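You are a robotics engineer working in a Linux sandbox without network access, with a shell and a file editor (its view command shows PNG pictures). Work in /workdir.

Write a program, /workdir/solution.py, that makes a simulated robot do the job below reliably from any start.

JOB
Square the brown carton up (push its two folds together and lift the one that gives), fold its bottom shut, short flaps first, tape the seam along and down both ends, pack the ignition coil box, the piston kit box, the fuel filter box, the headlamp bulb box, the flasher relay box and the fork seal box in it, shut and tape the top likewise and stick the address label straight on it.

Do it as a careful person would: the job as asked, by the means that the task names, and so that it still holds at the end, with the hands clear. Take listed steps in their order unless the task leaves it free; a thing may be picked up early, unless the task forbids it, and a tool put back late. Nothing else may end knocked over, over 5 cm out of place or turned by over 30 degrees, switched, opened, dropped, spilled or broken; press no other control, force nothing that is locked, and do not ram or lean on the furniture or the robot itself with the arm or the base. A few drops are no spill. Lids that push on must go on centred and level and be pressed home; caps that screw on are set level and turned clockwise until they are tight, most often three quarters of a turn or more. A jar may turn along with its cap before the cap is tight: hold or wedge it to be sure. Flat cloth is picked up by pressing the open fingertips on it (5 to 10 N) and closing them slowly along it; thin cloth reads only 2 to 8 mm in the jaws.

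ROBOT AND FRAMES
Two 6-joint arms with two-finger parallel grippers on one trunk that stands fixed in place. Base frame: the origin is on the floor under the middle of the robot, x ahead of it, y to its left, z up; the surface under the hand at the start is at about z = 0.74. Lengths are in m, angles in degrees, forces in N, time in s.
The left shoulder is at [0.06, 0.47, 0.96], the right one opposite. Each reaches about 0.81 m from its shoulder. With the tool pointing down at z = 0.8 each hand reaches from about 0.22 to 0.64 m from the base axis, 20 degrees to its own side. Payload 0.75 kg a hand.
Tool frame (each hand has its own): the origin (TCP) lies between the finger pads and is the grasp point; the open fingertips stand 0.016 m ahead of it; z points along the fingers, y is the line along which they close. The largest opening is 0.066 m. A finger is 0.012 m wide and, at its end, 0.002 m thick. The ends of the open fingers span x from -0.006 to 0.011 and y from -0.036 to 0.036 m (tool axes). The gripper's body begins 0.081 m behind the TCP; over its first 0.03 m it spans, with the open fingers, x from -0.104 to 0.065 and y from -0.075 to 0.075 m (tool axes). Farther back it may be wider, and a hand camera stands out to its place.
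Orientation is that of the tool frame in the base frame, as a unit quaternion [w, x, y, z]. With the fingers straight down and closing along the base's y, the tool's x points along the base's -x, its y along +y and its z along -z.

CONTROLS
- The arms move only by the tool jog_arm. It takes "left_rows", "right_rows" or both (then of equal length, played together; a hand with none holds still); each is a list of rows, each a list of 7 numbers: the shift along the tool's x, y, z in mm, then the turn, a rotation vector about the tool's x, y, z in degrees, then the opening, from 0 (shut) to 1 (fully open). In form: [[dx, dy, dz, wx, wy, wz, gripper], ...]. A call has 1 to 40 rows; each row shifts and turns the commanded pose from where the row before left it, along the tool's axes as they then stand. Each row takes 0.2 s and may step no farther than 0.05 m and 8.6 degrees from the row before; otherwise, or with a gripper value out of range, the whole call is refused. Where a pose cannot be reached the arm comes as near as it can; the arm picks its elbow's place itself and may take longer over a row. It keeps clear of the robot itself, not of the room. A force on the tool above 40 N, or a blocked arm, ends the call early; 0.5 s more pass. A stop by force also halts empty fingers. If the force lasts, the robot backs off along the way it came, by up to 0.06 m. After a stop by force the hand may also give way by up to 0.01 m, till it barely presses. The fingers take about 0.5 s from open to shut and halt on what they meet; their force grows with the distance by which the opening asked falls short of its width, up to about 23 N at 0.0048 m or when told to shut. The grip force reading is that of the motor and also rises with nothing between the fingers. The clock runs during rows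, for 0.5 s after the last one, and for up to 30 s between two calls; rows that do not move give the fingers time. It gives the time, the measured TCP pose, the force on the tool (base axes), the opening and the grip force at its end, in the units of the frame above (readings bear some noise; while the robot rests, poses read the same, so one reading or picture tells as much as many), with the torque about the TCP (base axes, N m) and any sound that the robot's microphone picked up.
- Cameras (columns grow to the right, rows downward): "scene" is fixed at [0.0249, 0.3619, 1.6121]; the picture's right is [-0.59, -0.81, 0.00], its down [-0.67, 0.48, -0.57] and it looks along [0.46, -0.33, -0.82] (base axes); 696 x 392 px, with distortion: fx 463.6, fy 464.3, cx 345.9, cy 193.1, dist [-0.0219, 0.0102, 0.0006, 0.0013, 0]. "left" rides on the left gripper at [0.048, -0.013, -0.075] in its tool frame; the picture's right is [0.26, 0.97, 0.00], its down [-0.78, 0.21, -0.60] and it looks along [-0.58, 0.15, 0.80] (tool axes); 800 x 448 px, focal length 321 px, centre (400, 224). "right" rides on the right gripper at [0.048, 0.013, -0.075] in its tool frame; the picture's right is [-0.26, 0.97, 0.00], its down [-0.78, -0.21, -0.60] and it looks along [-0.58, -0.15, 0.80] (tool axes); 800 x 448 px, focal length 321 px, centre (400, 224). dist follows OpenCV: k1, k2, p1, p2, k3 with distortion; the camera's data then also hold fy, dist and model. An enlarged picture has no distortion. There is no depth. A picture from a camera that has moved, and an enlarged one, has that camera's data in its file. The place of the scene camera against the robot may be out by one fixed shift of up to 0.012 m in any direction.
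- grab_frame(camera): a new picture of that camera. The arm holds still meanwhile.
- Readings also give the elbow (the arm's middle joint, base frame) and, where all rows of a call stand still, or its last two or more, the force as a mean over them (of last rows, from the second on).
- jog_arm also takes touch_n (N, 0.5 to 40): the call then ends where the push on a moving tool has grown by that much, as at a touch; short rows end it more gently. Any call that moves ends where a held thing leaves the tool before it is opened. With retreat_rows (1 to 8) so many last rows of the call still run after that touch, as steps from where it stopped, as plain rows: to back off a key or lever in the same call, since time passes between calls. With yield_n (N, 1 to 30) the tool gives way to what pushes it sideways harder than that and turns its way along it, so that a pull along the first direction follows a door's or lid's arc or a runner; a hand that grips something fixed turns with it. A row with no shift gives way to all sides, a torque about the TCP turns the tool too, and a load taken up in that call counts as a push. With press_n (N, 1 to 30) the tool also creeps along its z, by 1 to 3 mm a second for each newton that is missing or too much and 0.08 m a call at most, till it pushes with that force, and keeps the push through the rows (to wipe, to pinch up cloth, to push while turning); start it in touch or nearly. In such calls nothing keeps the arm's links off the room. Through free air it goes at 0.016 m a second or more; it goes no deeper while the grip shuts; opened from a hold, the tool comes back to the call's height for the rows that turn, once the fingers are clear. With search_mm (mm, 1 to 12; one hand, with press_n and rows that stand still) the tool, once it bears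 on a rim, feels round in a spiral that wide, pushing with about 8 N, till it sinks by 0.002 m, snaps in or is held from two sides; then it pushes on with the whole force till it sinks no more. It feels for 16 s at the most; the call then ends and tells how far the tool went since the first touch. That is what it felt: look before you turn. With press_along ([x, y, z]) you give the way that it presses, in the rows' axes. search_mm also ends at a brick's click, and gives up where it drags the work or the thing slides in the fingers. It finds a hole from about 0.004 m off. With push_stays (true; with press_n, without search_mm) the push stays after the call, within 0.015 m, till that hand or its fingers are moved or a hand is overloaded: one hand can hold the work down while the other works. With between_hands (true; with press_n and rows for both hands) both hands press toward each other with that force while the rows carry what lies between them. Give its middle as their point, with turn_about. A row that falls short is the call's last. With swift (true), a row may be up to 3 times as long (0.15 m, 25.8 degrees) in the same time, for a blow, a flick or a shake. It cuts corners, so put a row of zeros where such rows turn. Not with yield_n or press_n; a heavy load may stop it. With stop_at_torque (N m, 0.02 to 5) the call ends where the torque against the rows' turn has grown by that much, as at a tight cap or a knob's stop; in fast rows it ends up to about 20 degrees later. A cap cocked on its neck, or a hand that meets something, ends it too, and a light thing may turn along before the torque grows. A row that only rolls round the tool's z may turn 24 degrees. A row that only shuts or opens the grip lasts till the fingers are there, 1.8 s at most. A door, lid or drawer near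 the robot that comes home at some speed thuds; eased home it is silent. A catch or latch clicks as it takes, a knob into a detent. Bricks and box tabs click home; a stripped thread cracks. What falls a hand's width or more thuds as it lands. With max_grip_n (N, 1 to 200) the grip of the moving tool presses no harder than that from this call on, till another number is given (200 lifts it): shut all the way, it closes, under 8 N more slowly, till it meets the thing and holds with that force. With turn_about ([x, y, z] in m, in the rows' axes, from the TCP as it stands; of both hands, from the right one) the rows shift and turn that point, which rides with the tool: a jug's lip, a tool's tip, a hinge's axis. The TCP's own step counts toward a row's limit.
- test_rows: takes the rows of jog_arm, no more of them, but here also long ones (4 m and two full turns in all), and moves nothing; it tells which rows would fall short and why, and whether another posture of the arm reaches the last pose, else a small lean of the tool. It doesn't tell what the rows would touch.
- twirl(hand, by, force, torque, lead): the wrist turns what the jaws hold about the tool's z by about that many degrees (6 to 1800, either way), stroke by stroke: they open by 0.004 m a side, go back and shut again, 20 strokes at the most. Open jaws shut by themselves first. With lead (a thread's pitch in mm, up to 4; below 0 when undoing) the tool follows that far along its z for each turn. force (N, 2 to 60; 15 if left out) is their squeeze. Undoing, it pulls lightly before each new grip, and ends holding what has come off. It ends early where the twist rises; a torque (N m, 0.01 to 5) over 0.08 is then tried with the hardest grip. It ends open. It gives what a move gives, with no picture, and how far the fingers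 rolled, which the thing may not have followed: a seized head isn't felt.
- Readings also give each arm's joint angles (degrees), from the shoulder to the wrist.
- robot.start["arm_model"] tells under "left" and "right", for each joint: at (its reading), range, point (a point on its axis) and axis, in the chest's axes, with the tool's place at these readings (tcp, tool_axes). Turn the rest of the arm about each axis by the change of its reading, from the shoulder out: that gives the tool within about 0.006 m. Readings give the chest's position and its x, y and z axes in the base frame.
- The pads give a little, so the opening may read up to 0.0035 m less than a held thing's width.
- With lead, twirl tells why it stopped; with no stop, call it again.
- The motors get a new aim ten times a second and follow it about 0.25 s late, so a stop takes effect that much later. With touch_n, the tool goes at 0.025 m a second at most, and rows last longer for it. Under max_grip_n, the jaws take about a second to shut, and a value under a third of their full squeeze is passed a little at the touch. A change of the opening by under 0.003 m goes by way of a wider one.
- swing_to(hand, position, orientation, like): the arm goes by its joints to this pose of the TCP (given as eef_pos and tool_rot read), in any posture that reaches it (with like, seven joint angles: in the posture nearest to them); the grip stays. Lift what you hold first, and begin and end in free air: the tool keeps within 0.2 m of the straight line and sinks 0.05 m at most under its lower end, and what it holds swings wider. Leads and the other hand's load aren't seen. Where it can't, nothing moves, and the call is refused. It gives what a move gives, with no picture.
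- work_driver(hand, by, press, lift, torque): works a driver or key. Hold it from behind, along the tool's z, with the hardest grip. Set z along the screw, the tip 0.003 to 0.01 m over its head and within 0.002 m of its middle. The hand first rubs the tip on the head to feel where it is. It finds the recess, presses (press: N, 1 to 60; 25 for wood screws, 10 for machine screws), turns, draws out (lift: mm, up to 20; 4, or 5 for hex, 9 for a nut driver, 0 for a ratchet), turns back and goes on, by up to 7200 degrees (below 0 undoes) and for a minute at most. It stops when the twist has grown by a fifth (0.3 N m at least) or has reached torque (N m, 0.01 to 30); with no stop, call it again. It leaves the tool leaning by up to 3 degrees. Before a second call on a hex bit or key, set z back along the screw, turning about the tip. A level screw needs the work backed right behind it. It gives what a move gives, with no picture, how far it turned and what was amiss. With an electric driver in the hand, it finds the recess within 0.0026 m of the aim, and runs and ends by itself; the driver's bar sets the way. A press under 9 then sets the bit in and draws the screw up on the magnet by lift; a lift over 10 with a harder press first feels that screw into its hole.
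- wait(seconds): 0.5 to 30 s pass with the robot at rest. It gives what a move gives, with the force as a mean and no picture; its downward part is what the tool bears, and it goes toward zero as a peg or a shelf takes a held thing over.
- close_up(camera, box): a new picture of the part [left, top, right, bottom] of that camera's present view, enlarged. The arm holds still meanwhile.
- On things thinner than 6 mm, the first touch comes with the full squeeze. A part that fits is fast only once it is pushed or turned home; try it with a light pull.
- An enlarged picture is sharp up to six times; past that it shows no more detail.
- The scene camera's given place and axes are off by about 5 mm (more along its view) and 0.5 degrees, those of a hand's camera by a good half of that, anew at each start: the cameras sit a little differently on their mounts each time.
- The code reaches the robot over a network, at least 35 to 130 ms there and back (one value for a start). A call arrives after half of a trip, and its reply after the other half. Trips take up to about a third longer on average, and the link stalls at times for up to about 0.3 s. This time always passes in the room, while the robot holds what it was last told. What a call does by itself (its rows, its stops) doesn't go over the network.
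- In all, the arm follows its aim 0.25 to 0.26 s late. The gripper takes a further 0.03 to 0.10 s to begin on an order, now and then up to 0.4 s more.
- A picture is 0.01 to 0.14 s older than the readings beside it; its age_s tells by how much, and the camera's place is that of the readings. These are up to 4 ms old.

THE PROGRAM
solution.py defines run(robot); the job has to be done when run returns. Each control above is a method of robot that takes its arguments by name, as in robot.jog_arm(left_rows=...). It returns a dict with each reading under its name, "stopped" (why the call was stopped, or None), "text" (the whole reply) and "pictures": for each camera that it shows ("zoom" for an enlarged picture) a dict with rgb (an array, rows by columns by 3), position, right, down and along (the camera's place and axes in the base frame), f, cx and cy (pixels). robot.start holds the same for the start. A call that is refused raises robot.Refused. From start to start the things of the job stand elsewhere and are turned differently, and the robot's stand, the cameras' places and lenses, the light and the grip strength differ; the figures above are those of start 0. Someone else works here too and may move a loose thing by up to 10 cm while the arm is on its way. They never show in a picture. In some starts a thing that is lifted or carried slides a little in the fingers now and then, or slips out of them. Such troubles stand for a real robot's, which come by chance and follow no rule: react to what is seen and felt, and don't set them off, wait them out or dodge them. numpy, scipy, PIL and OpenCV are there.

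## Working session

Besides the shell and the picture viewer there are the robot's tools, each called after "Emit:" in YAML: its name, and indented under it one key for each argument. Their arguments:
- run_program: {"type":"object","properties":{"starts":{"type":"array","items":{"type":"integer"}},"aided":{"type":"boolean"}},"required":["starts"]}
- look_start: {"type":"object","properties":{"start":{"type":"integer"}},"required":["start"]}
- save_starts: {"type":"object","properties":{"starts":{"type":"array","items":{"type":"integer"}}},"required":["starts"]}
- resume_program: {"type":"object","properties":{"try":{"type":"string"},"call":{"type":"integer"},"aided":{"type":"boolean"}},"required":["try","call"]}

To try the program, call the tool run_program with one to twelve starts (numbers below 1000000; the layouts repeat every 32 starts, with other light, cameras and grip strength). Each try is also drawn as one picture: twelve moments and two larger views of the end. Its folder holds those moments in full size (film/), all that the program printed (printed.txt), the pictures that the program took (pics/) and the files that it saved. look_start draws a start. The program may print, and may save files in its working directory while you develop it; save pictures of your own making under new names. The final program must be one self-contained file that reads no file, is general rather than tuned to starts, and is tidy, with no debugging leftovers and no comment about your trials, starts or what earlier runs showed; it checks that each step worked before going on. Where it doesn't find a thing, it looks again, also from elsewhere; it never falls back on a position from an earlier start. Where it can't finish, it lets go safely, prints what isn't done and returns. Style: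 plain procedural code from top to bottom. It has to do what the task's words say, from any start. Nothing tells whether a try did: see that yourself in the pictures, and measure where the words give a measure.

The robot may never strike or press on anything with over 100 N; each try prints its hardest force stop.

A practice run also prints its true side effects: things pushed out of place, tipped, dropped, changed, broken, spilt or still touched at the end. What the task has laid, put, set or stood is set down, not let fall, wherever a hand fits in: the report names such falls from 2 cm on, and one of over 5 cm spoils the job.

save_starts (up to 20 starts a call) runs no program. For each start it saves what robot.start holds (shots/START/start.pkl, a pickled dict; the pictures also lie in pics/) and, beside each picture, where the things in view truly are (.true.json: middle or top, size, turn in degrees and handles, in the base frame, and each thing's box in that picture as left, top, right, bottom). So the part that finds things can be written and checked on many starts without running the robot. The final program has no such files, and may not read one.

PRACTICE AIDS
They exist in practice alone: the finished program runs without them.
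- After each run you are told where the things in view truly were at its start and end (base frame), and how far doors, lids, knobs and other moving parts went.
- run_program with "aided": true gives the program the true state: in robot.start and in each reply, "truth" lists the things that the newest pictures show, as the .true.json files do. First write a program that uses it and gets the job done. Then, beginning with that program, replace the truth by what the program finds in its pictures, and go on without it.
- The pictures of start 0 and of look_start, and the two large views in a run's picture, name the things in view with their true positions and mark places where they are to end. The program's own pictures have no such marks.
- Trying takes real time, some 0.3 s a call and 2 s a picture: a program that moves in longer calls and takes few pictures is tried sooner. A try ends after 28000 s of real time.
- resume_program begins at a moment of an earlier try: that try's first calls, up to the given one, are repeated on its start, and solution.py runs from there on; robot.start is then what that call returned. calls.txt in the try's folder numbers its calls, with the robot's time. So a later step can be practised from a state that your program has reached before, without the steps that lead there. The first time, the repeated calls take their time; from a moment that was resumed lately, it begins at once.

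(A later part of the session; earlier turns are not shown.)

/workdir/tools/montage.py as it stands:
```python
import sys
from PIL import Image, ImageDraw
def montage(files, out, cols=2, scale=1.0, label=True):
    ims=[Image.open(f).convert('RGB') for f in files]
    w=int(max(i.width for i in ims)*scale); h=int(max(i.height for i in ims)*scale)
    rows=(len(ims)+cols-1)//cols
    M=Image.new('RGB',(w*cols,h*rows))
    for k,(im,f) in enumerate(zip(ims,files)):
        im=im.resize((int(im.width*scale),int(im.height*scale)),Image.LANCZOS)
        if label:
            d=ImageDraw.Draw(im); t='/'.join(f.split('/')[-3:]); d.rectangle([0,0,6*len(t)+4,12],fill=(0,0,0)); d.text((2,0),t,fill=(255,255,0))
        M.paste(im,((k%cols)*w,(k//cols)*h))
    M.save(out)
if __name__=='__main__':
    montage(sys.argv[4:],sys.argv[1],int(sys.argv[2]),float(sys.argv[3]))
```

View /workdir/view/a.png

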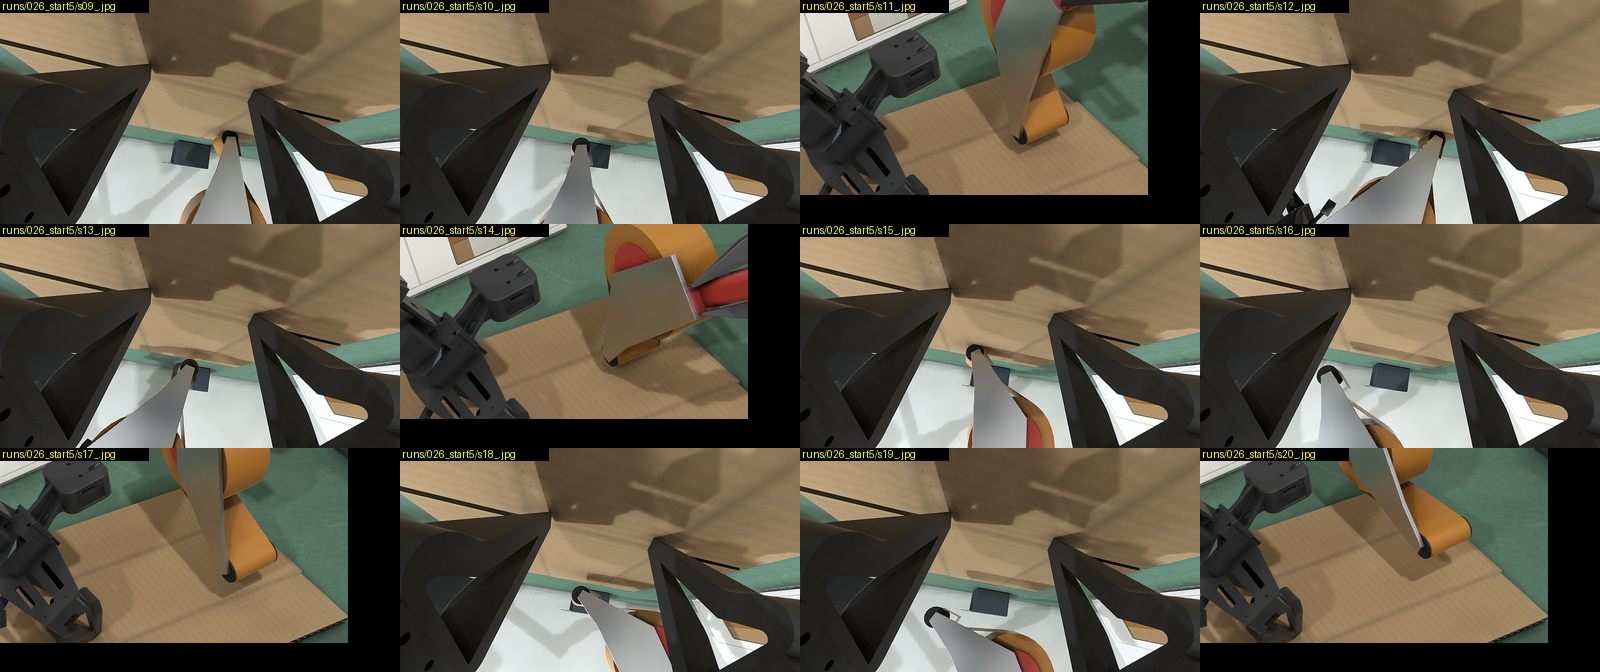

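View /workdir/view/b.png

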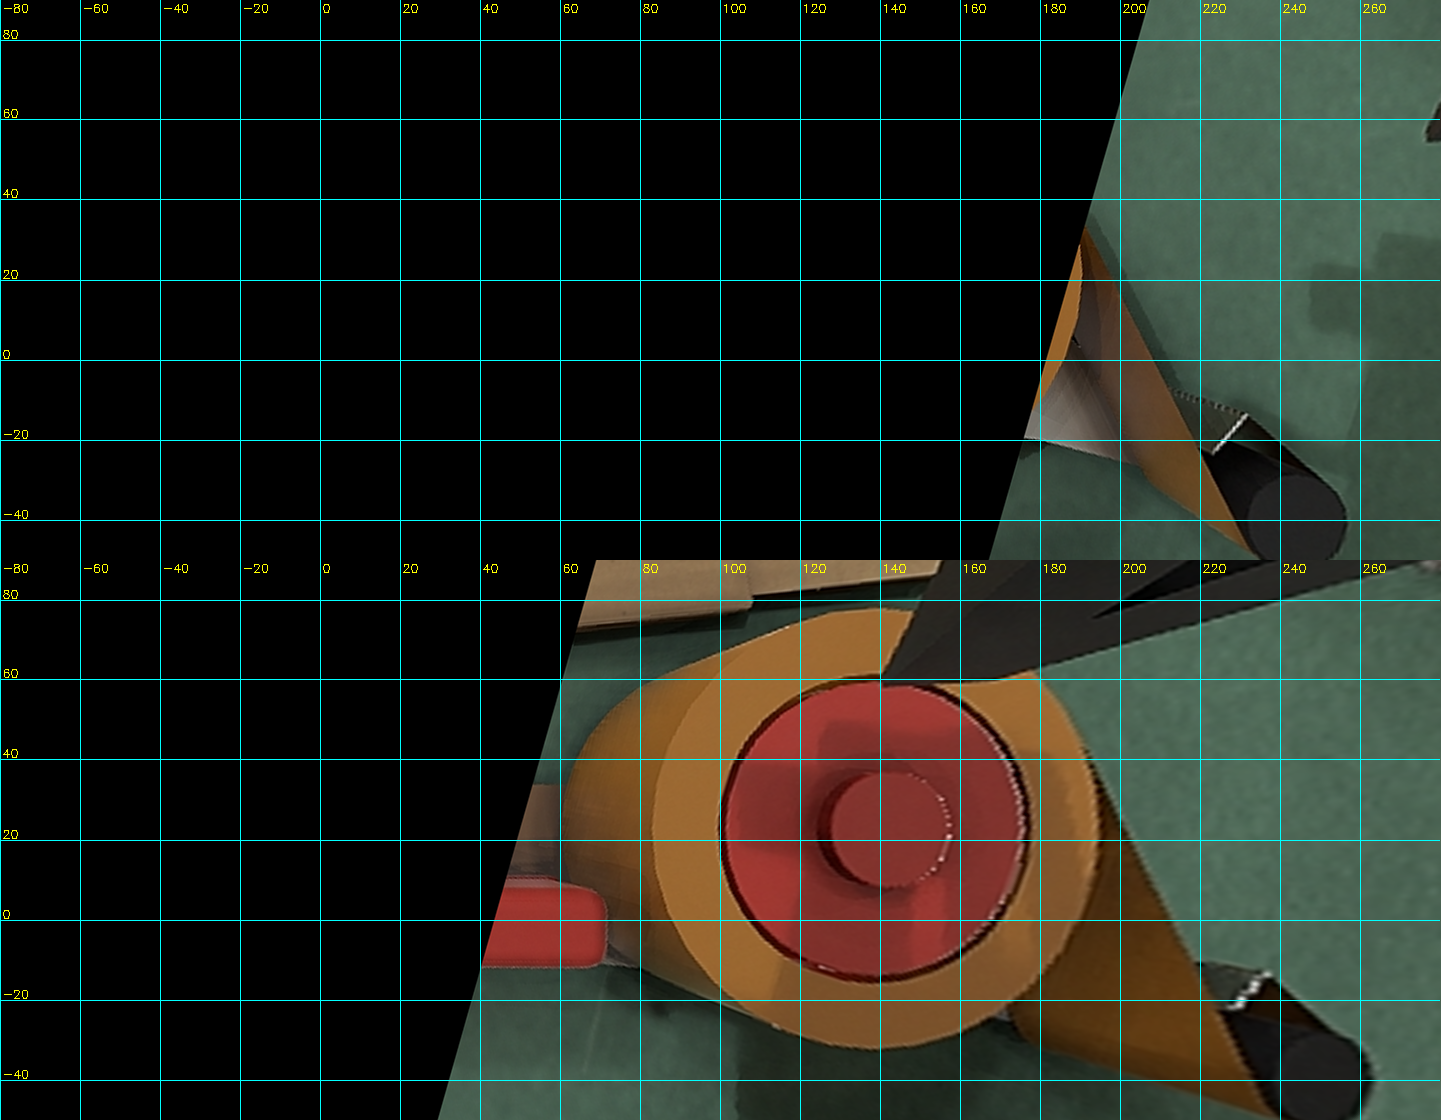

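```bash
cd /workdir && ls && ls runs | tail -20
```

```text
exp
pics
runs
shots
solution.py
src
start0
tools
view
014_start0
015_start0
016_start0
017_start0
018_start0
019_start0
020_start0
021_start0
022_start0
023_start0
024_start0
024_start1
024_start3
024_start5
025_start0
025_start1
025_start3
025_start5
026_start1
026_start5
```

```bash
cd /workdir && cat src/kin.py src/move.py src/dev.py exp/lib0.py exp/e14.py
```

```text
import time, pickle, re
import numpy as np
import cv2
from scipy.spatial.transform import Rotation as Rot

HANDS = ('left', 'right')
SHOULDER = {'left': np.array([0.06, 0.47, 0.96]), 'right': np.array([0.06, -0.47, 0.96])}
JOINT_SIGN = {'left': np.array([-1, 1, 1, -1, 1, -1]), 'right': np.ones(6)}
JOINT_LOW = np.radians([-175, -104, -88, -175, -105, -175])
JOINT_HIGH = np.radians([175, 70, 88, 175, 126, 175])
UPPER_ARM = np.array([0.05955, 0.0, 0.3])
FOREARM, WRIST_TO_TCP = 0.3, 0.1998
TOOL_AT_ZERO = np.array([[0.0, 0, 1], [0, 1, 0], [-1, 0, 0]])
EX, EY, EZ = np.eye(3)
S = {}

def unit(v):
    v = np.asarray(v, float)
    return v / np.linalg.norm(v)

def rx(a):
    c, s = np.cos(a), np.sin(a)
    return np.array([[1, 0, 0], [0, c, -s], [0, s, c]])

def ry(a):
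    c, s = np.cos(a), np.sin(a)
    return np.array([[c, 0, s], [0, 1, 0], [-s, 0, c]])

def rz(a):
    c, s = np.cos(a), np.sin(a)
    return np.array([[c, -s, 0], [s, c, 0], [0, 0, 1]])

def rotvec(v):
    return cv2.Rodrigues(np.asarray(v, float))[0]

def logrot(R):
    return Rot.from_matrix(R).as_rotvec()

def tool(z, x):
    z = unit(z)
    x = unit(np.asarray(x, float) - z * (np.asarray(x, float) @ z))
    return np.column_stack([x, np.cross(z, x), z])

def chain(hand, q):
    R1 = rz(q[0]); R2 = R1 @ ry(q[1]); R3 = R2 @ ry(q[2]); R4 = R3 @ rx(q[3]); R5 = R4 @ ry(q[4]); R6 = R5 @ rx(q[5])
    shoulder = SHOULDER[hand]
    elbow = shoulder + R2 @ UPPER_ARM
    wrist = elbow + R3[:, 0] * FOREARM
    points = np.array([shoulder, shoulder, elbow, wrist, wrist, wrist])
    axes = np.array([EZ, R1[:, 1], R1[:, 1], R3[:, 0], R4[:, 1], R5[:, 0]])
    return wrist + R5[:, 0] * WRIST_TO_TCP, R6 @ TOOL_AT_ZERO, points, axes

def fk(hand, q):
    return chain(hand, q)[:2]

def jacobian(hand, q):
    p, R, points, axes = chain(hand, q)
    return np.vstack([np.cross(axes, p - points).T, axes.T])

def ik(hand, p, R, near):
    w = p - R[:, 2] * WRIST_TO_TCP - SHOULDER[hand]
    upper = np.linalg.norm(UPPER_ARM)
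    r, d = np.hypot(w[0], w[1]), np.linalg.norm(w)
    if d > upper + FOREARM - 0.002:
        return None
    q1 = np.arctan2(w[1], w[0])
    rise = np.arctan2(w[2], r) + np.arccos((upper ** 2 + d * d - FOREARM ** 2) / (2 * upper * d))
    q2 = np.arctan2(UPPER_ARM[2], UPPER_ARM[0]) - rise
    q3 = -np.arctan2(w[2] - upper * np.sin(rise), r - upper * np.cos(rise)) - q2
    M = (rz(q1) @ ry(q2 + q3)).T @ R @ TOOL_AT_ZERO.T
    options = []
    for s in (1, -1):
        q = np.array([q1, q2, q3, np.arctan2(s * M[1, 0], -s * M[2, 0]), s * np.arccos(np.clip(M[0, 0], -1, 1)), np.arctan2(s * M[0, 1], s * M[0, 2])])
        options.append(near + (q - near + np.pi) % (2 * np.pi) - np.pi)
    return min(options, key=lambda q: np.abs(q - near).sum())

def margin(q):
    return -9.0 if q is None else np.degrees(min((q - JOINT_LOW).min(), (JOINT_HIGH - q).min()))

def quat_mat(q):
    return Rot.from_quat([q[1], q[2], q[3], q[0]]).as_matrix()

def read_joints(hand, reply):
    a = np.array(reply[hand + '_joint angles'], float)[[0, 1, 3, 4, 5, 6]]
    return np.radians(a - [0, 0, 90, 0, 0, 0]) * JOINT_SIGN[hand]

MAX_OPENING = 0.066
TABLE = 0.74

def begin(robot):
    S['robot'] = robot
    S['offset'] = {h: np.zeros(6) for h in HANDS}
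    S['grip'] = {h: 1.0 for h in HANDS}
    S['aim'], S['cmd'], S['lag'], S['q'] = {}, {}, {}, {}
    take_reply(robot.start)
    for h in HANDS:
        aim_here(h)

def take_reply(reply):
    S['reply'] = reply
    for h in HANDS:
        listed = read_joints(h, reply)
        solved = ik(h, np.array(reply[h + '_eef_pos']), quat_mat(reply[h + '_tool_rot']), listed)
        S['q'][h] = listed if solved is None or np.abs(solved - listed).max() > 0.004 else solved
    return reply

def sag_and_friction(hand, q):
    p, R, points, axes = chain(hand, q)
    lever = lambda x: np.einsum('ij,ij->i', np.cross(x - points, -EZ), axes)
    g = 0.5 * (lever(points[2]) * [0, 1, 0, 0, 0, 0] + lever(points[3]) + lever(p))
    sag = g * [0, -1.8, -1.0, -4.5, -3.2, 0] - [0, 0, 0.15, 0, 0, 0]
    return np.radians(sag), np.radians([0.15, 0.22 + abs(g[1]), 0.48, 0.27, 0.28, 0.2])

def aim_here(hand):
    S['aim'][hand] = S['q'][hand].copy()
    S['cmd'][hand] = S['q'][hand].copy()
    S['lag'][hand] = np.zeros(6)

def resync(hand):
    q = S['aim'][hand] + S['lag'][hand] + sag_and_friction(hand, S['aim'][hand])[0]
    p, R = fk(hand, q)
    angles = np.insert(np.degrees(q * JOINT_SIGN[hand]) + [0, 0, 90, 0, 0, 0], 2, 0.0)
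    take_reply(S['robot'].swing_to(hand=hand, position=p.tolist(), orientation=Rot.from_matrix(R).as_quat()[[3, 0, 1, 2]].tolist(), like=angles.tolist()))
    S['cmd'][hand] = q

def pose(hand):
    return fk(hand, S['q'][hand] + S['offset'][hand])

def aimed(hand):
    return fk(hand, S['aim'][hand] + S['offset'][hand])

def between(a, b, t):
    return a[0] + (b[0] - a[0]) * t, a[1] @ rotvec(logrot(a[1].T @ b[1]) * t)

def joint_path(hand, poses):
    q = S['aim'][hand] + S['offset'][hand]
    path = []
    for p, R in poses:
        q = ik(hand, p, R, q)
        if margin(q) < -0.5:
            raise ValueError('%s hand cannot reach %s %s %s' % (hand, np.round(p, 3), np.round(R.T, 2).tolist(), q if q is None else np.degrees(q).round()))
        path.append(q - S['offset'][hand])
    return path

def rows_between(hand, a, b, parts=1):
    a, b = fk(hand, a), fk(hand, b)
    poses = [between(a, b, i / parts) for i in range(parts + 1)]
    return [[float(v) for v in (*R0.T @ (p1 - p0) * 1000, *np.degrees(logrot(R0.T @ R1)), S['grip'][hand])] for (p0, R0), (p1, R1) in zip(poses, poses[1:])]

def send(rows, **options):
    total = len(next(iter(rows.values())))
    size = int(np.ceil(total / np.ceil(total / 40)))
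    for first in range(0, total, size):
        reply = take_reply(S['robot'].jog_arm(**{h + '_rows': r[first:first + size] for h, r in rows.items()}, **options))
        short = re.search(r'.*out of reach.*', reply['text'])
        if reply['stopped'] or short:
            note('stopped', (reply['stopped'] or short.group(0))[:150])
            S['stop'] = reply
            for h in rows:
                S['aim'][h] = S['q'][h].copy()
            for h in HANDS:
                resync(h)
            return False
    return True

def play(paths, grips=None, **options):
    commands, rows = {}, {h: [] for h in paths}
    for h, path in paths.items():
        commands[h] = [S['cmd'][h]]
        for q in path:
            sag, friction = sag_and_friction(h, q)
            S['lag'][h] = np.clip(S['lag'][h] + (q - S['aim'][h]) * 3, -friction, friction)
            S['aim'][h] = q
            commands[h].append(np.clip(q + S['lag'][h] + sag, JOINT_LOW, JOINT_HIGH))
        S['cmd'][h] = commands[h][-1]
    for k in range(len(next(iter(paths.values())))):
        steps = [(fk(h, c[k]), fk(h, c[k + 1])) for h, c in commands.items()]
        parts = 1 + int(max(max(np.linalg.norm(b[0] - a[0]) / 0.048, np.degrees(np.linalg.norm(logrot(a[1].T @ b[1]))) / 8.4) for a, b in steps))
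        for h in paths:
            if grips and h in grips:
                S['grip'][h] = grips[h][k]
            rows[h] += rows_between(h, commands[h][k], commands[h][k + 1], parts)
    return send(rows, **options)

def move(left=None, right=None, speed=0.2, **options):
    goals = {h: g if isinstance(g, list) else [g] for h, g in zip(HANDS, (left, right)) if g is not None}
    poses, grips = {h: [] for h in goals}, {h: [] for h in goals}
    last = {h: aimed(h) for h in goals}
    grip = dict(S['grip'])
    for k in range(max(len(g) for g in goals.values())):
        step = {h: g[min(k, len(g) - 1)] for h, g in goals.items()}
        n = max(max(np.linalg.norm(w[0] - last[h][0]) / (0.2 * speed),
                    np.degrees(np.linalg.norm(logrot(last[h][1].T @ w[1]))) / min(7.5, 60 * speed)) for h, w in step.items())
        n = max(1, int(np.ceil(n - 1e-6)))
        for h, w in step.items():
            grip[h] = w[2] if len(w) > 2 else grip[h]
            poses[h] += [between(last[h], (np.array(w[0], float), w[1]), (i + 1) / n) for i in range(n)]
            grips[h] += [grip[h]] * n
            last[h] = (np.array(w[0], float), w[1])
    return play({h: joint_path(h, poses[h]) for h in goals}, grips, **options)

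def swing(left=None, right=None, speed=1.0):
    goals = {h: g for h, g in zip(HANDS, (left, right)) if g is not None}
    ends = {}
    for h, (p, R) in goals.items():
        options = [ik(h, np.array(p, float), R, np.array([0, 0, 0, a, b, c])) for a in (0.0,) for b in (1.2, -1.2) for c in (0.0,)]
        ends[h] = max(options, key=lambda q: min(margin(q), 10) * 5 - (0 if q is None else np.degrees(np.abs(q - S['aim'][h]).max()) * 0.1)) - S['offset'][h]
    n = 1
    while True:
        paths = {h: [S['aim'][h] + (q - S['aim'][h]) * (i + 1) / n for i in range(n)] for h, q in ends.items()}
        steps = [(fk(h, a), fk(h, b)) for h, path in paths.items() for a, b in zip([S['aim'][h]] + path, path)]
        if all(np.linalg.norm(a[0] - b[0]) < 0.042 * speed and np.linalg.norm(logrot(a[1].T @ b[1])) < 0.135 * speed for a, b in steps):
            return play(paths)
        n += 1

def grip(left=None, right=None, rows=3, **options):
    goals = {h: g for h, g in zip(HANDS, (left, right)) if g is not None}
    return play({h: [S['aim'][h]] * rows for h in goals}, {h: [g] * rows for h, g in goals.items()}, **options)

def settle(*hands, tolerance=0.0015, tries=3):
    for _ in range(tries):
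        off = [h for h in hands if tolerance < np.linalg.norm(pose(h)[0] - aimed(h)[0]) < 0.02]
        if not off:
            return
        rows = {}
        for h in off:
            sag, friction = sag_and_friction(h, S['aim'][h])
            error = S['aim'][h] - S['q'][h]
            held = S['cmd'][h] - S['q'][h] - sag
            push = np.where(held * error > 0, np.maximum(np.abs(held), 0.7 * friction), 0.85 * friction) * np.sign(error)
            cmd = np.where(np.abs(error) > 0.001, S['aim'][h] + sag + push, S['cmd'][h])
            rows[h] = rows_between(h, S['cmd'][h], cmd)
            S['cmd'][h], S['lag'][h] = cmd, np.clip(cmd - S['aim'][h] - sag, -friction, friction)
        if not send(rows):
            return

np.set_printoptions(precision=3, suppress=True, linewidth=200)
LOG = []
def note(*a):
    with open('log.txt', 'a') as f: print('%.0f' % S['reply']['t'], *a, file=f)
def truth():
    return {t['name'].replace('brown carton ', ''): t for t in S['reply'].get('truth', [])}
def state(tag='', hands=HANDS):
    r = S['reply']; out = []
    for h in hands:
        p, R = pose(h); pa, Ra = aimed(h)
        out.append('%s p%s e%s F%s w%.4f' % (h[0], p, np.round((p - pa) * 1e3, 1), r[h + '_force'], r[h + '_grip_width']))
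    note(tag, ' '.join(out))
def carton_state():
    T = truth(); c = T.get('brown carton')
    ang = {''.join(w[0] for w in n.split()): t['now'] for n, t in T.items() if 'now' in t and ('flap' in n or 'wall' in n)}
    note('   carton', c and (c['centre'], c['yaw'], c['tilt']), ang)
def snap(cam='scene', at=None, half=0.2, tag=''):
    robot = S['robot']
    if at is None:
        r = robot.grab_frame(camera=cam); pic = r['pictures'][cam]
    else:
        pic = robot.start.get('pictures', {}).get('scene') if cam == 'scene' else None
        if pic is None:
            pic = S.get('scenepic') if cam == 'scene' and 'scenepic' in S else robot.grab_frame(camera=cam)['pictures'][cam]
            if cam == 'scene': S['scenepic'] = pic
        d = np.array(at) - pic['position']; z = d @ pic['along']
        u, v = pic['cx'] + pic['f'] * (d @ pic['right']) / z, pic['cy'] + pic['f'] * (d @ pic['down']) / z
        w = half * pic['f'] / z; H, W = pic['rgb'].shape[:2]
        r = robot.close_up(camera=cam, box=[int(max(0, u - w * 1.5)), int(max(0, v - w * 0.85)), int(min(W, u + w * 1.5)), int(min(H, v + w * 0.85))]); pic = r['pictures']['zoom']
    if 'truth' in r: S['reply'] = dict(S['reply'], truth=r['truth'])
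    S['nsnap'] = S.get('nsnap', 0) + 1
    cv2.imwrite('s%02d_%s.jpg' % (S['nsnap'], tag), pic['rgb'][:, :, ::-1])
    return pic
def save_state(name='state.pkl'):
    pickle.dump({k: v for k, v in S.items() if k not in ('robot', 'reply', 'scenepic')}, open(name, 'wb'))
def begin0(robot):
    begin(robot)
    S['offset'] = {'left': np.radians([0.79, -0.74, 0.79, -1.81, -1.32, -2.49]), 'right': np.radians([-1.49, -0.45, 0.18, 4.81, -1.11, -3.25])}
DOWN = tool([0, 0, -1], [-1, 0, 0])
def A(*v): return np.array(v, float)

def tip_pose(tip, R, side=0, width=MAX_OPENING):
    return tip - R @ [0.0025, side * width / 2, 0.016], R
def lagrep(h):
    print('      cmd-q', np.round(np.degrees(S['cmd'][h] - S['q'][h]), 2), 'lag', np.round(np.degrees(S['lag'][h]), 2))
MOCK = lambda: type(S['robot']).__name__ == 'Mock'
KNOWN = {0: ([0.4228, 0.3604], [0.79, -0.74, 0.79, -1.81, -1.32, -2.49], [-1.49, -0.45, 0.18, 4.81, -1.11, -3.25]),
         1: ([0.4031, 0.308], [-0.87, 0, 0, 1.39, -0.86, -5], [0.15, -0.13, 0.18, -1.67, 0.46, -0.65]),
         3: ([0.464, 0.3803], [0, 0, 0, 0.06, -0.22, 0.68], [-1.09, -0.14, -0.25, 2.64, 0, 0.52]),
         5: ([0.4366, 0.3826], [0.47, -0.73, 0.25, -1.63, -0.5, 2.86], [-0.16, -0.29, -0.38, 0.04, 1.12, -1.37])}
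def begin_known(robot, start=None):
    begin(robot)
    k = start if start is not None else min(KNOWN, key=lambda k: np.linalg.norm(A(*KNOWN[k][0]) - robot.start['left_eef_pos'][:2]))
    S['offset'] = {'left': np.radians(KNOWN[k][1]), 'right': np.radians(KNOWN[k][2])}
    for h in HANDS: resync(h)
    return k
def show(*names):
    T = truth()
    for n in names:
        for k, t in T.items():
            if n in k: note('  ', k, {a: b for a, b in t.items() if a not in ('name', 'box', 'size')})

def frame():
    c = truth()['brown carton']; yaw = np.radians(c['yaw']); u = A(np.cos(yaw), np.sin(yaw), 0)
    return A(*c['centre'][:2], 0.74), u, np.cross(EZ, u)
def slide0(dx=0.115):
    c, u, v = frame()
    RL = tool([0.35, 0, -1], [-1, 0, 0]); RR = RL
    pl, pr = c - u * 0.05, c + u * 0.2
    for h in HANDS: resync(h)
    move(left=tip_pose(pl + EZ * 0.04, RL), right=tip_pose(pr + EZ * 0.04, RR))
    move(left=tip_pose(pl + EZ * 0.009, RL), right=tip_pose(pr + EZ * 0.011, RR), speed=0.04)
    move(left=tip_pose(pl + EZ * 0.009 - EX * dx, RL), right=tip_pose(pr + EZ * 0.011 - EX * dx, RR), speed=0.06)
    move(**{h: (aimed(h)[0] + EZ * 0.1, RL) for h in HANDS})
    if MOCK(): S['robot'].truth[0]['centre'][0] -= dx - 0.013
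    snap(); carton_state()
sind = lambda a: np.sin(np.radians(a))
cosd = lambda a: np.cos(np.radians(a))
def square_test(extra, vr):
    c, u, v = frame()
    P = lambda a, b, z: c + u * a + v * b + EZ * z
    hinge = P(0.11, 0, 0)
    RP = tool(v * sind(12) - EZ * cosd(12), -v)
    H = lambda a, b, z: (P(a, b, z) - RP @ [-0.005, 0, 0.016], RP, 0.8)
    RR = tool(-u * sind(22) - EZ * cosd(22), -v); side = int(np.sign(RR[:, 1] @ u))
    F = lambda a, z: tip_pose(P(a, vr, z), RR, side)
    move(left=[H(0.0, -0.135, 0.1), H(0.0, -0.135, 0.03)], right=[F(0.268, 0.12), F(0.268, 0.08)])
    move(left=H(0.0, -0.135, 0.008), speed=0.04); settle('left'); state('low')
    move(left=H(0.0, -0.117, 0.008), speed=0.02); state('in')
    move(left=[H(0.0, -0.1175, 0.004), H(-0.003, -0.123, -0.008)], speed=0.02); state('pressed'); snap('left'); snap(); carton_state()
    c0 = c; c, u, v = frame()
    move(right=F(0.268, 0.03), speed=0.1); move(right=F(0.268, 0.002), speed=0.04); state('low')
    move(right=F(0.256 - 0.012, 0.002), speed=0.02); state('push'); carton_state()
    for a in (5, 10, 15, 20, 27, 35, 42):
        move(right=F(0.11 + 0.148 * cosd(a) - extra, 0.002 + 0.148 * sind(a - 2)), speed=0.02); state('lift %d' % a); carton_state()
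        if a in (15, 27, 42): snap(at=hinge, half=0.2); carton_state()
    for a in (30, 20, 10):
        move(right=F(0.11 + 0.148 * cosd(a) - 0.01, 0.003 + 0.148 * sind(a)), speed=0.03); state('back %d' % a); carton_state()
    p, R = aimed('right'); move(right=[(p + u * 0.025, R), (p + u * 0.025 + EZ * 0.1, R)], speed=0.05); state('release'); snap(at=hinge, half=0.2); carton_state()

def gun_pose():
    g = truth()['red tape gun']; h = A(*g['handles'][0]); yaw = np.radians(g['yaw'])
    return h, A(np.cos(yaw), np.sin(yaw), 0)
def gun_in_hand():
    if MOCK():
        if 'gih' not in S: S['gih'] = gun_in_hand2()
        return S['gih']
    return gun_in_hand2()
def gun_in_hand2():
    g = truth()['red tape gun']; h = A(*g['handles'][0]); p, R = pose('right')
    d = R.T @ (A(*g['centre']) - h); w = EY * np.sign(d[1]); f = unit(d * [1, 0, 1])
    note('   in hand: handle', R.T @ (h - p), 'd', d, 'incline', np.degrees(np.arctan2(f[0], f[2])))
    return R.T @ (h - p) + f * 0.2355, np.column_stack([f, w, np.cross(f, w)])
def gun_test(incline, tilt, press):
    c, u, v = frame()
    move(right=(A(0.33, -0.3, 0.93), tool([0.6, 0, -1], [-1, 0, 0])), left=(A(0.4, 0.2, 0.95), DOWN)); snap('right'); show('tape')
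    h, f = gun_pose(); w = np.cross(EZ, f)
    RV = tool(-EZ * cosd(20) + f * sind(20), -f); views = []
    for d in (0.13, 0.2, 0.06):
        move(right=(h + f * d + EZ * 0.12 + w * 0.01, RV)); pic = snap('right'); views.append((pic, S['q']['right'].copy(), pose('right'), truth().get('red tape gun')))
    pickle.dump(views, open('views.pkl', 'wb'))
    RG = tool(f * cosd(incline) - EZ * sind(incline), f)
    g = h + f * 0.044 - EZ * 0.005
    swing(right=(g - RG[:, 2] * 0.1, RG)); move(right=(g, RG, 0.65), speed=0.1); grip(right=0, rows=5); state('grip', ['right']); snap(); gun_in_hand()
    move(right=(g + EZ * 0.15, RG), speed=0.08); state('lift', ['right']); snap(at=g + EZ * 0.1, half=0.25); roller, G = gun_in_hand()
    def gun(p, Gn):
        R = Gn @ G.T
        return p - R @ roller, R
    m = -v
    def Gm(t):
        f = -EZ * cosd(t) - m * sind(t); w = -m * cosd(t) + EZ * sind(t)
        return np.column_stack([f, w, np.cross(f, w)])
    p0 = c + u * 0.17 + v * 0.04
    move(right=(g + EZ * 0.25, RG), speed=0.1); swing(right=gun(p0 + EZ * 0.12, Gm(tilt)), speed=0.5); snap(at=p0 + EZ * 0.2, half=0.25); roller, G = gun_in_hand()
    move(right=gun(p0 + EZ * 0.045, Gm(tilt)), speed=0.1); state('nose down', ['right']); snap('right'); show('tape')
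    RH = tool(u * 0.7 - EZ, -u)
    move(left=[tip_pose(c + u * 0.03 + EZ * 0.06, RH)]); move(left=tip_pose(c + u * 0.03 + EZ * 0.006, RH), speed=0.04)
    for tilt, press in ((25, 0.016), (50, 0.008), (0, 0.016), (-30, 0.008), (-55, 0.008)):
        p0 = c + u * 0.17 + v * (0.1 if tilt > 0 else 0.04 if tilt > -40 else 0.0)
        move(right=gun(p0 + EZ * 0.055, Gm(tilt)), speed=0.1)
        move(right=gun(p0 + EZ * 0.0, Gm(tilt)), speed=0.02, touch_n=2); state('touch %d' % tilt, ['right'])
        p, R = aimed('right')
        move(right=(p - EZ * press, R), speed=0.02); take_reply(S['robot'].wait(seconds=1)); state('press', ['right']); snap('left')
        move(right=(p - EZ * press + m * 0.05, R), speed=0.03); state('draw', ['right']); gun_in_hand()
        move(right=(p + m * 0.05 + EZ * 0.03, R), speed=0.03); state('raise', ['right']); snap('left'); snap(at=p0 + EZ * 0.03, half=0.12); show('tape')

def run(robot):
    k = begin_known(robot)
    {1: lambda: square_test(0.03, -0.108), 5: lambda: gun_test(90, 25, 0.005)}[k]()
```

```bash
cd /workdir && ls runs/026_start1 && cat runs/026_start1/log.txt | cut -c1-260 && cat tools/show.sh && tools/show.sh 026_start1 2 1.0
```

```text
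calls.txt
film
film.png
log.txt
pics
printed.txt
s01_.jpg
s02_.jpg
s03_.jpg
s04_.jpg
s05_.jpg
s06_.jpg
solution.py
6 low l p[0.316 0.05  0.763] e[-0.5  0.2  0.3] F[0.0, 0.0, -3.3] w0.0532 r p[ 0.354 -0.193  0.847] e[-0.4  0.7 -0.2] F[0.5, 1.0, 2.4] w0.0660
8 in l p[0.333 0.05  0.762] e[-1.5 -0.4 -0.9] F[-2.8, 3.6, 1.2] w0.0532 r p[ 0.354 -0.193  0.846] e[-0.7  0.5 -0.8] F[0.0, 0.1, 1.8] w0.0660
10 pressed l p[0.334 0.048 0.759] e[ 5.5 -5.4 12.6] F[-1.1, 1.4, 22.1] w0.0536 r p[ 0.354 -0.193  0.846] e[-1.   0.3 -1.1] F[0.6, 0.8, 1.5] w0.0660
10    carton ([0.464, 0.049, 0.742], -90.0, 0) {'fbf': -0.1, 'lbf': 0.4, 'bbf': 0.0, 'lw': 2.0, 'bw': 178.0, 'ltf': 0.0}
12 low l p[0.334 0.048 0.759] e[ 5.4 -5.4 12.6] F[-0.5, 1.3, 21.3] w0.0537 r p[ 0.359 -0.195  0.768] e[ 0.3 -0.8 -1. ] F[0.7, 1.2, 0.9] w0.0660
14 push l p[0.334 0.048 0.759] e[ 5.6 -5.2 12.5] F[-0.9, 0.3, 21.4] w0.0533 r p[ 0.361 -0.184  0.767] e[  2.1 -13.7  -1.8] F[-10.6, -18.1, 15.0] w0.0660
14    carton ([0.464, 0.049, 0.742], -90.0, 0) {'fbf': -0.2, 'lbf': 0.4, 'bbf': 0.0, 'bw': 178.0, 'lw': 2.0, 'btf': 0.0}
16 lift 5 l p[0.337 0.05  0.759] e[ 8.  -2.9 12.6] F[-1.3, 3.9, 22.7] w0.0539 r p[ 0.37  -0.18   0.769] e[ 12.  -26.5  -8. ] F[-4.8, -16.3, 1.2] w0.0661
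16    carton ([0.467, 0.055, 0.742], -88.0, 0) {'fbf': -0.2, 'lbf': 0.4, 'bbf': -0.0, 'bw': 177.6, 'lw': 2.4, 'btf': 0.0}
17 lift 10 l p[0.337 0.05  0.759] e[ 8.1 -2.6 12.6] F[-0.9, 3.0, 22.7] w0.0539 r p[ 0.371 -0.179  0.779] e[ 12.7 -27.2 -10.3] F[-0.7, -14.1, -5.2] w0.0661
17    carton ([0.467, 0.055, 0.742], -88.0, 0) {'fbf': -0.2, 'lbf': 0.7, 'bbf': -2.0, 'bw': 174.4, 'lw': 5.6, 'btf': 0.0}
19 lift 15 l p[0.336 0.051 0.759] e[ 7.7 -2.1 12.5] F[-2.9, 4.7, 23.7] w0.0534 r p[ 0.373 -0.178  0.791] e[ 14.4 -28.4 -11.6] F[0.8, -13.7, -7.8] w0.0661
19    carton ([0.467, 0.056, 0.743], -88.0, 1) {'fbf': -2.4, 'lbf': 2.9, 'bbf': -4.6, 'bw': 172.2, 'lw': 7.8, 'btf': 0.0}
19    carton ([0.467, 0.056, 0.743], -88.0, 1) {'fbf': -2.3, 'rbf': 5.1, 'lbf': 2.8, 'bbf': -4.6, 'bw': 172.1, 'lw': 7.9}
20 lift 20 l p[0.337 0.051 0.761] e[ 8.4 -1.7 14.1] F[-4.4, 11.6, 26.9] w0.0524 r p[ 0.373 -0.177  0.798] e[ 14.8 -31.4 -17.3] F[4.5, -12.4, -13.8] w0.0661
20    carton ([0.468, 0.056, 0.745], -88.0, 1) {'fbf': -1.6, 'rbf': 4.4, 'lbf': 2.0, 'bbf': -3.8, 'bw': 171.6, 'lw': 8.4}
22 lift 27 l p[0.337 0.05  0.763] e[ 8.5 -2.8 16.7] F[-9.0, 17.4, 31.7] w0.0505 r p[ 0.374 -0.176  0.804] e[ 15.9 -37.5 -27.5] F[7.1, -12.3, -20.5] w0.0661
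22    carton ([0.468, 0.057, 0.747], -88.0, 3) {'fbf': -2.7, 'rbf': 4.3, 'lbf': 1.6, 'bbf': -3.8, 'bw': 172.2, 'lw': 7.8}
22    carton ([0.468, 0.057, 0.747], -88.0, 3) {'fbf': -2.7, 'rbf': 4.3, 'lbf': 1.6, 'bbf': -3.8, 'bw': 172.2, 'lw': 7.8}
23 stopped stopped in row 4 (left hand): the force on the tool passed its limit at 44 N (the readings are from after the stop); the commanded pose is now the mea
25 lift 35 l p[0.337 0.051 0.759] e[ 8.2 -1.5 12.4] F[-1.5, 3.6, 19.0] w0.0509 r p[ 0.379 -0.175  0.81 ] e[0.1 1.3 1. ] F[-0.9, -1.1, -2.6] w0.0660
25    carton ([0.469, 0.06, 0.742], -87.0, 0) {'fbf': -0.2, 'lbf': 0.6, 'rbf': 1.0, 'bbf': -0.9, 'lw': 2.0, 'bw': 178.0}
30 lift 42 l p[0.337 0.051 0.759] e[ 8.1 -1.7 12.3] F[-1.1, 3.0, 19.1] w0.0508 r p[ 0.359 -0.118  0.864] e[ 0.  -1.1 -0.6] F[1.0, 0.6, -3.5] w0.0660
30    carton ([0.469, 0.06, 0.742], -87.0, 0) {'fbf': -0.2, 'lbf': 0.6, 'bbf': -0.9, 'rbf': 1.0, 'lw': 2.0, 'bw': 178.0, 'ltf': -0.1}
30    carton ([0.469, 0.06, 0.742], -87.0, 0) {'fbf': -0.2, 'lbf': 0.6, 'bbf': -0.9, 'lw': 2.0, 'bw': 178.0, 'ltf': -0.1, 'ftf': 0.5}
32 back 30 l p[0.337 0.051 0.759] e[ 8.1 -1.8 12.3] F[-1.3, 3.1, 19.4] w0.0508 r p[ 0.358 -0.154  0.843] e[-0.5  1.1 -0.7] F[3.3, 3.8, -2.0] w0.0660
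32    carton ([0.469, 0.06, 0.742], -87.0, 0) {'fbf': -0.2, 'lbf': 0.6, 'bbf': -0.9, 'lw': 2.0, 'bw': 178.0, 'ltf': -0.1}
34 back 20 l p[0.337 0.051 0.759] e[ 8.1 -1.8 12.3] F[-0.9, 3.9, 19.4] w0.0508 r p[ 0.359 -0.165  0.82 ] e[ 0.6  0.2 -0.8] F[1.0, 0.2, 1.5] w0.0660
34    carton ([0.469, 0.06, 0.742], -87.0, 0) {'fbf': -0.2, 'lbf': 0.6, 'bbf': -0.9, 'lw': 2.0, 'bw': 178.0, 'ltf': -0.1}
35 back 10 l p[0.337 0.051 0.759] e[ 8.1 -1.8 12.3] F[-1.3, 3.3, 20.0] w0.0508 r p[ 0.358 -0.172  0.794] e[-0.7  0.  -2.2] F[-0.3, 0.8, 1.3] w0.0660
35    carton ([0.469, 0.06, 0.742], -87.0, 0) {'fbf': -0.2, 'lbf': 0.6, 'bbf': -0.9, 'lw': 2.0, 'bw': 178.0, 'ltf': -0.1}
38 release l p[0.337 0.051 0.759] e[ 8.  -1.9 12.3] F[-0.7, 3.2, 18.5] w0.0508 r p[ 0.359 -0.197  0.896] e[ 0.6 -0.2  0.3] F[-0.4, 0.6, -3.4] w0.0660
38    carton ([0.469, 0.06, 0.742], -87.0, 0) {'fbf': -0.2, 'lbf': 0.6, 'lw': 2.0, 'bbf': -0.9, 'bw': 178.0, 'ltf': -0.1}
#!/bin/bash
# show.sh run cols scale [glob]
cd /workdir; d=$(ls -d runs/$1* | tail -1); python3 tools/montage.py view/a.png ${2:-3} ${3:-0.7} $(ls $d/${4:-s*.jpg})
```

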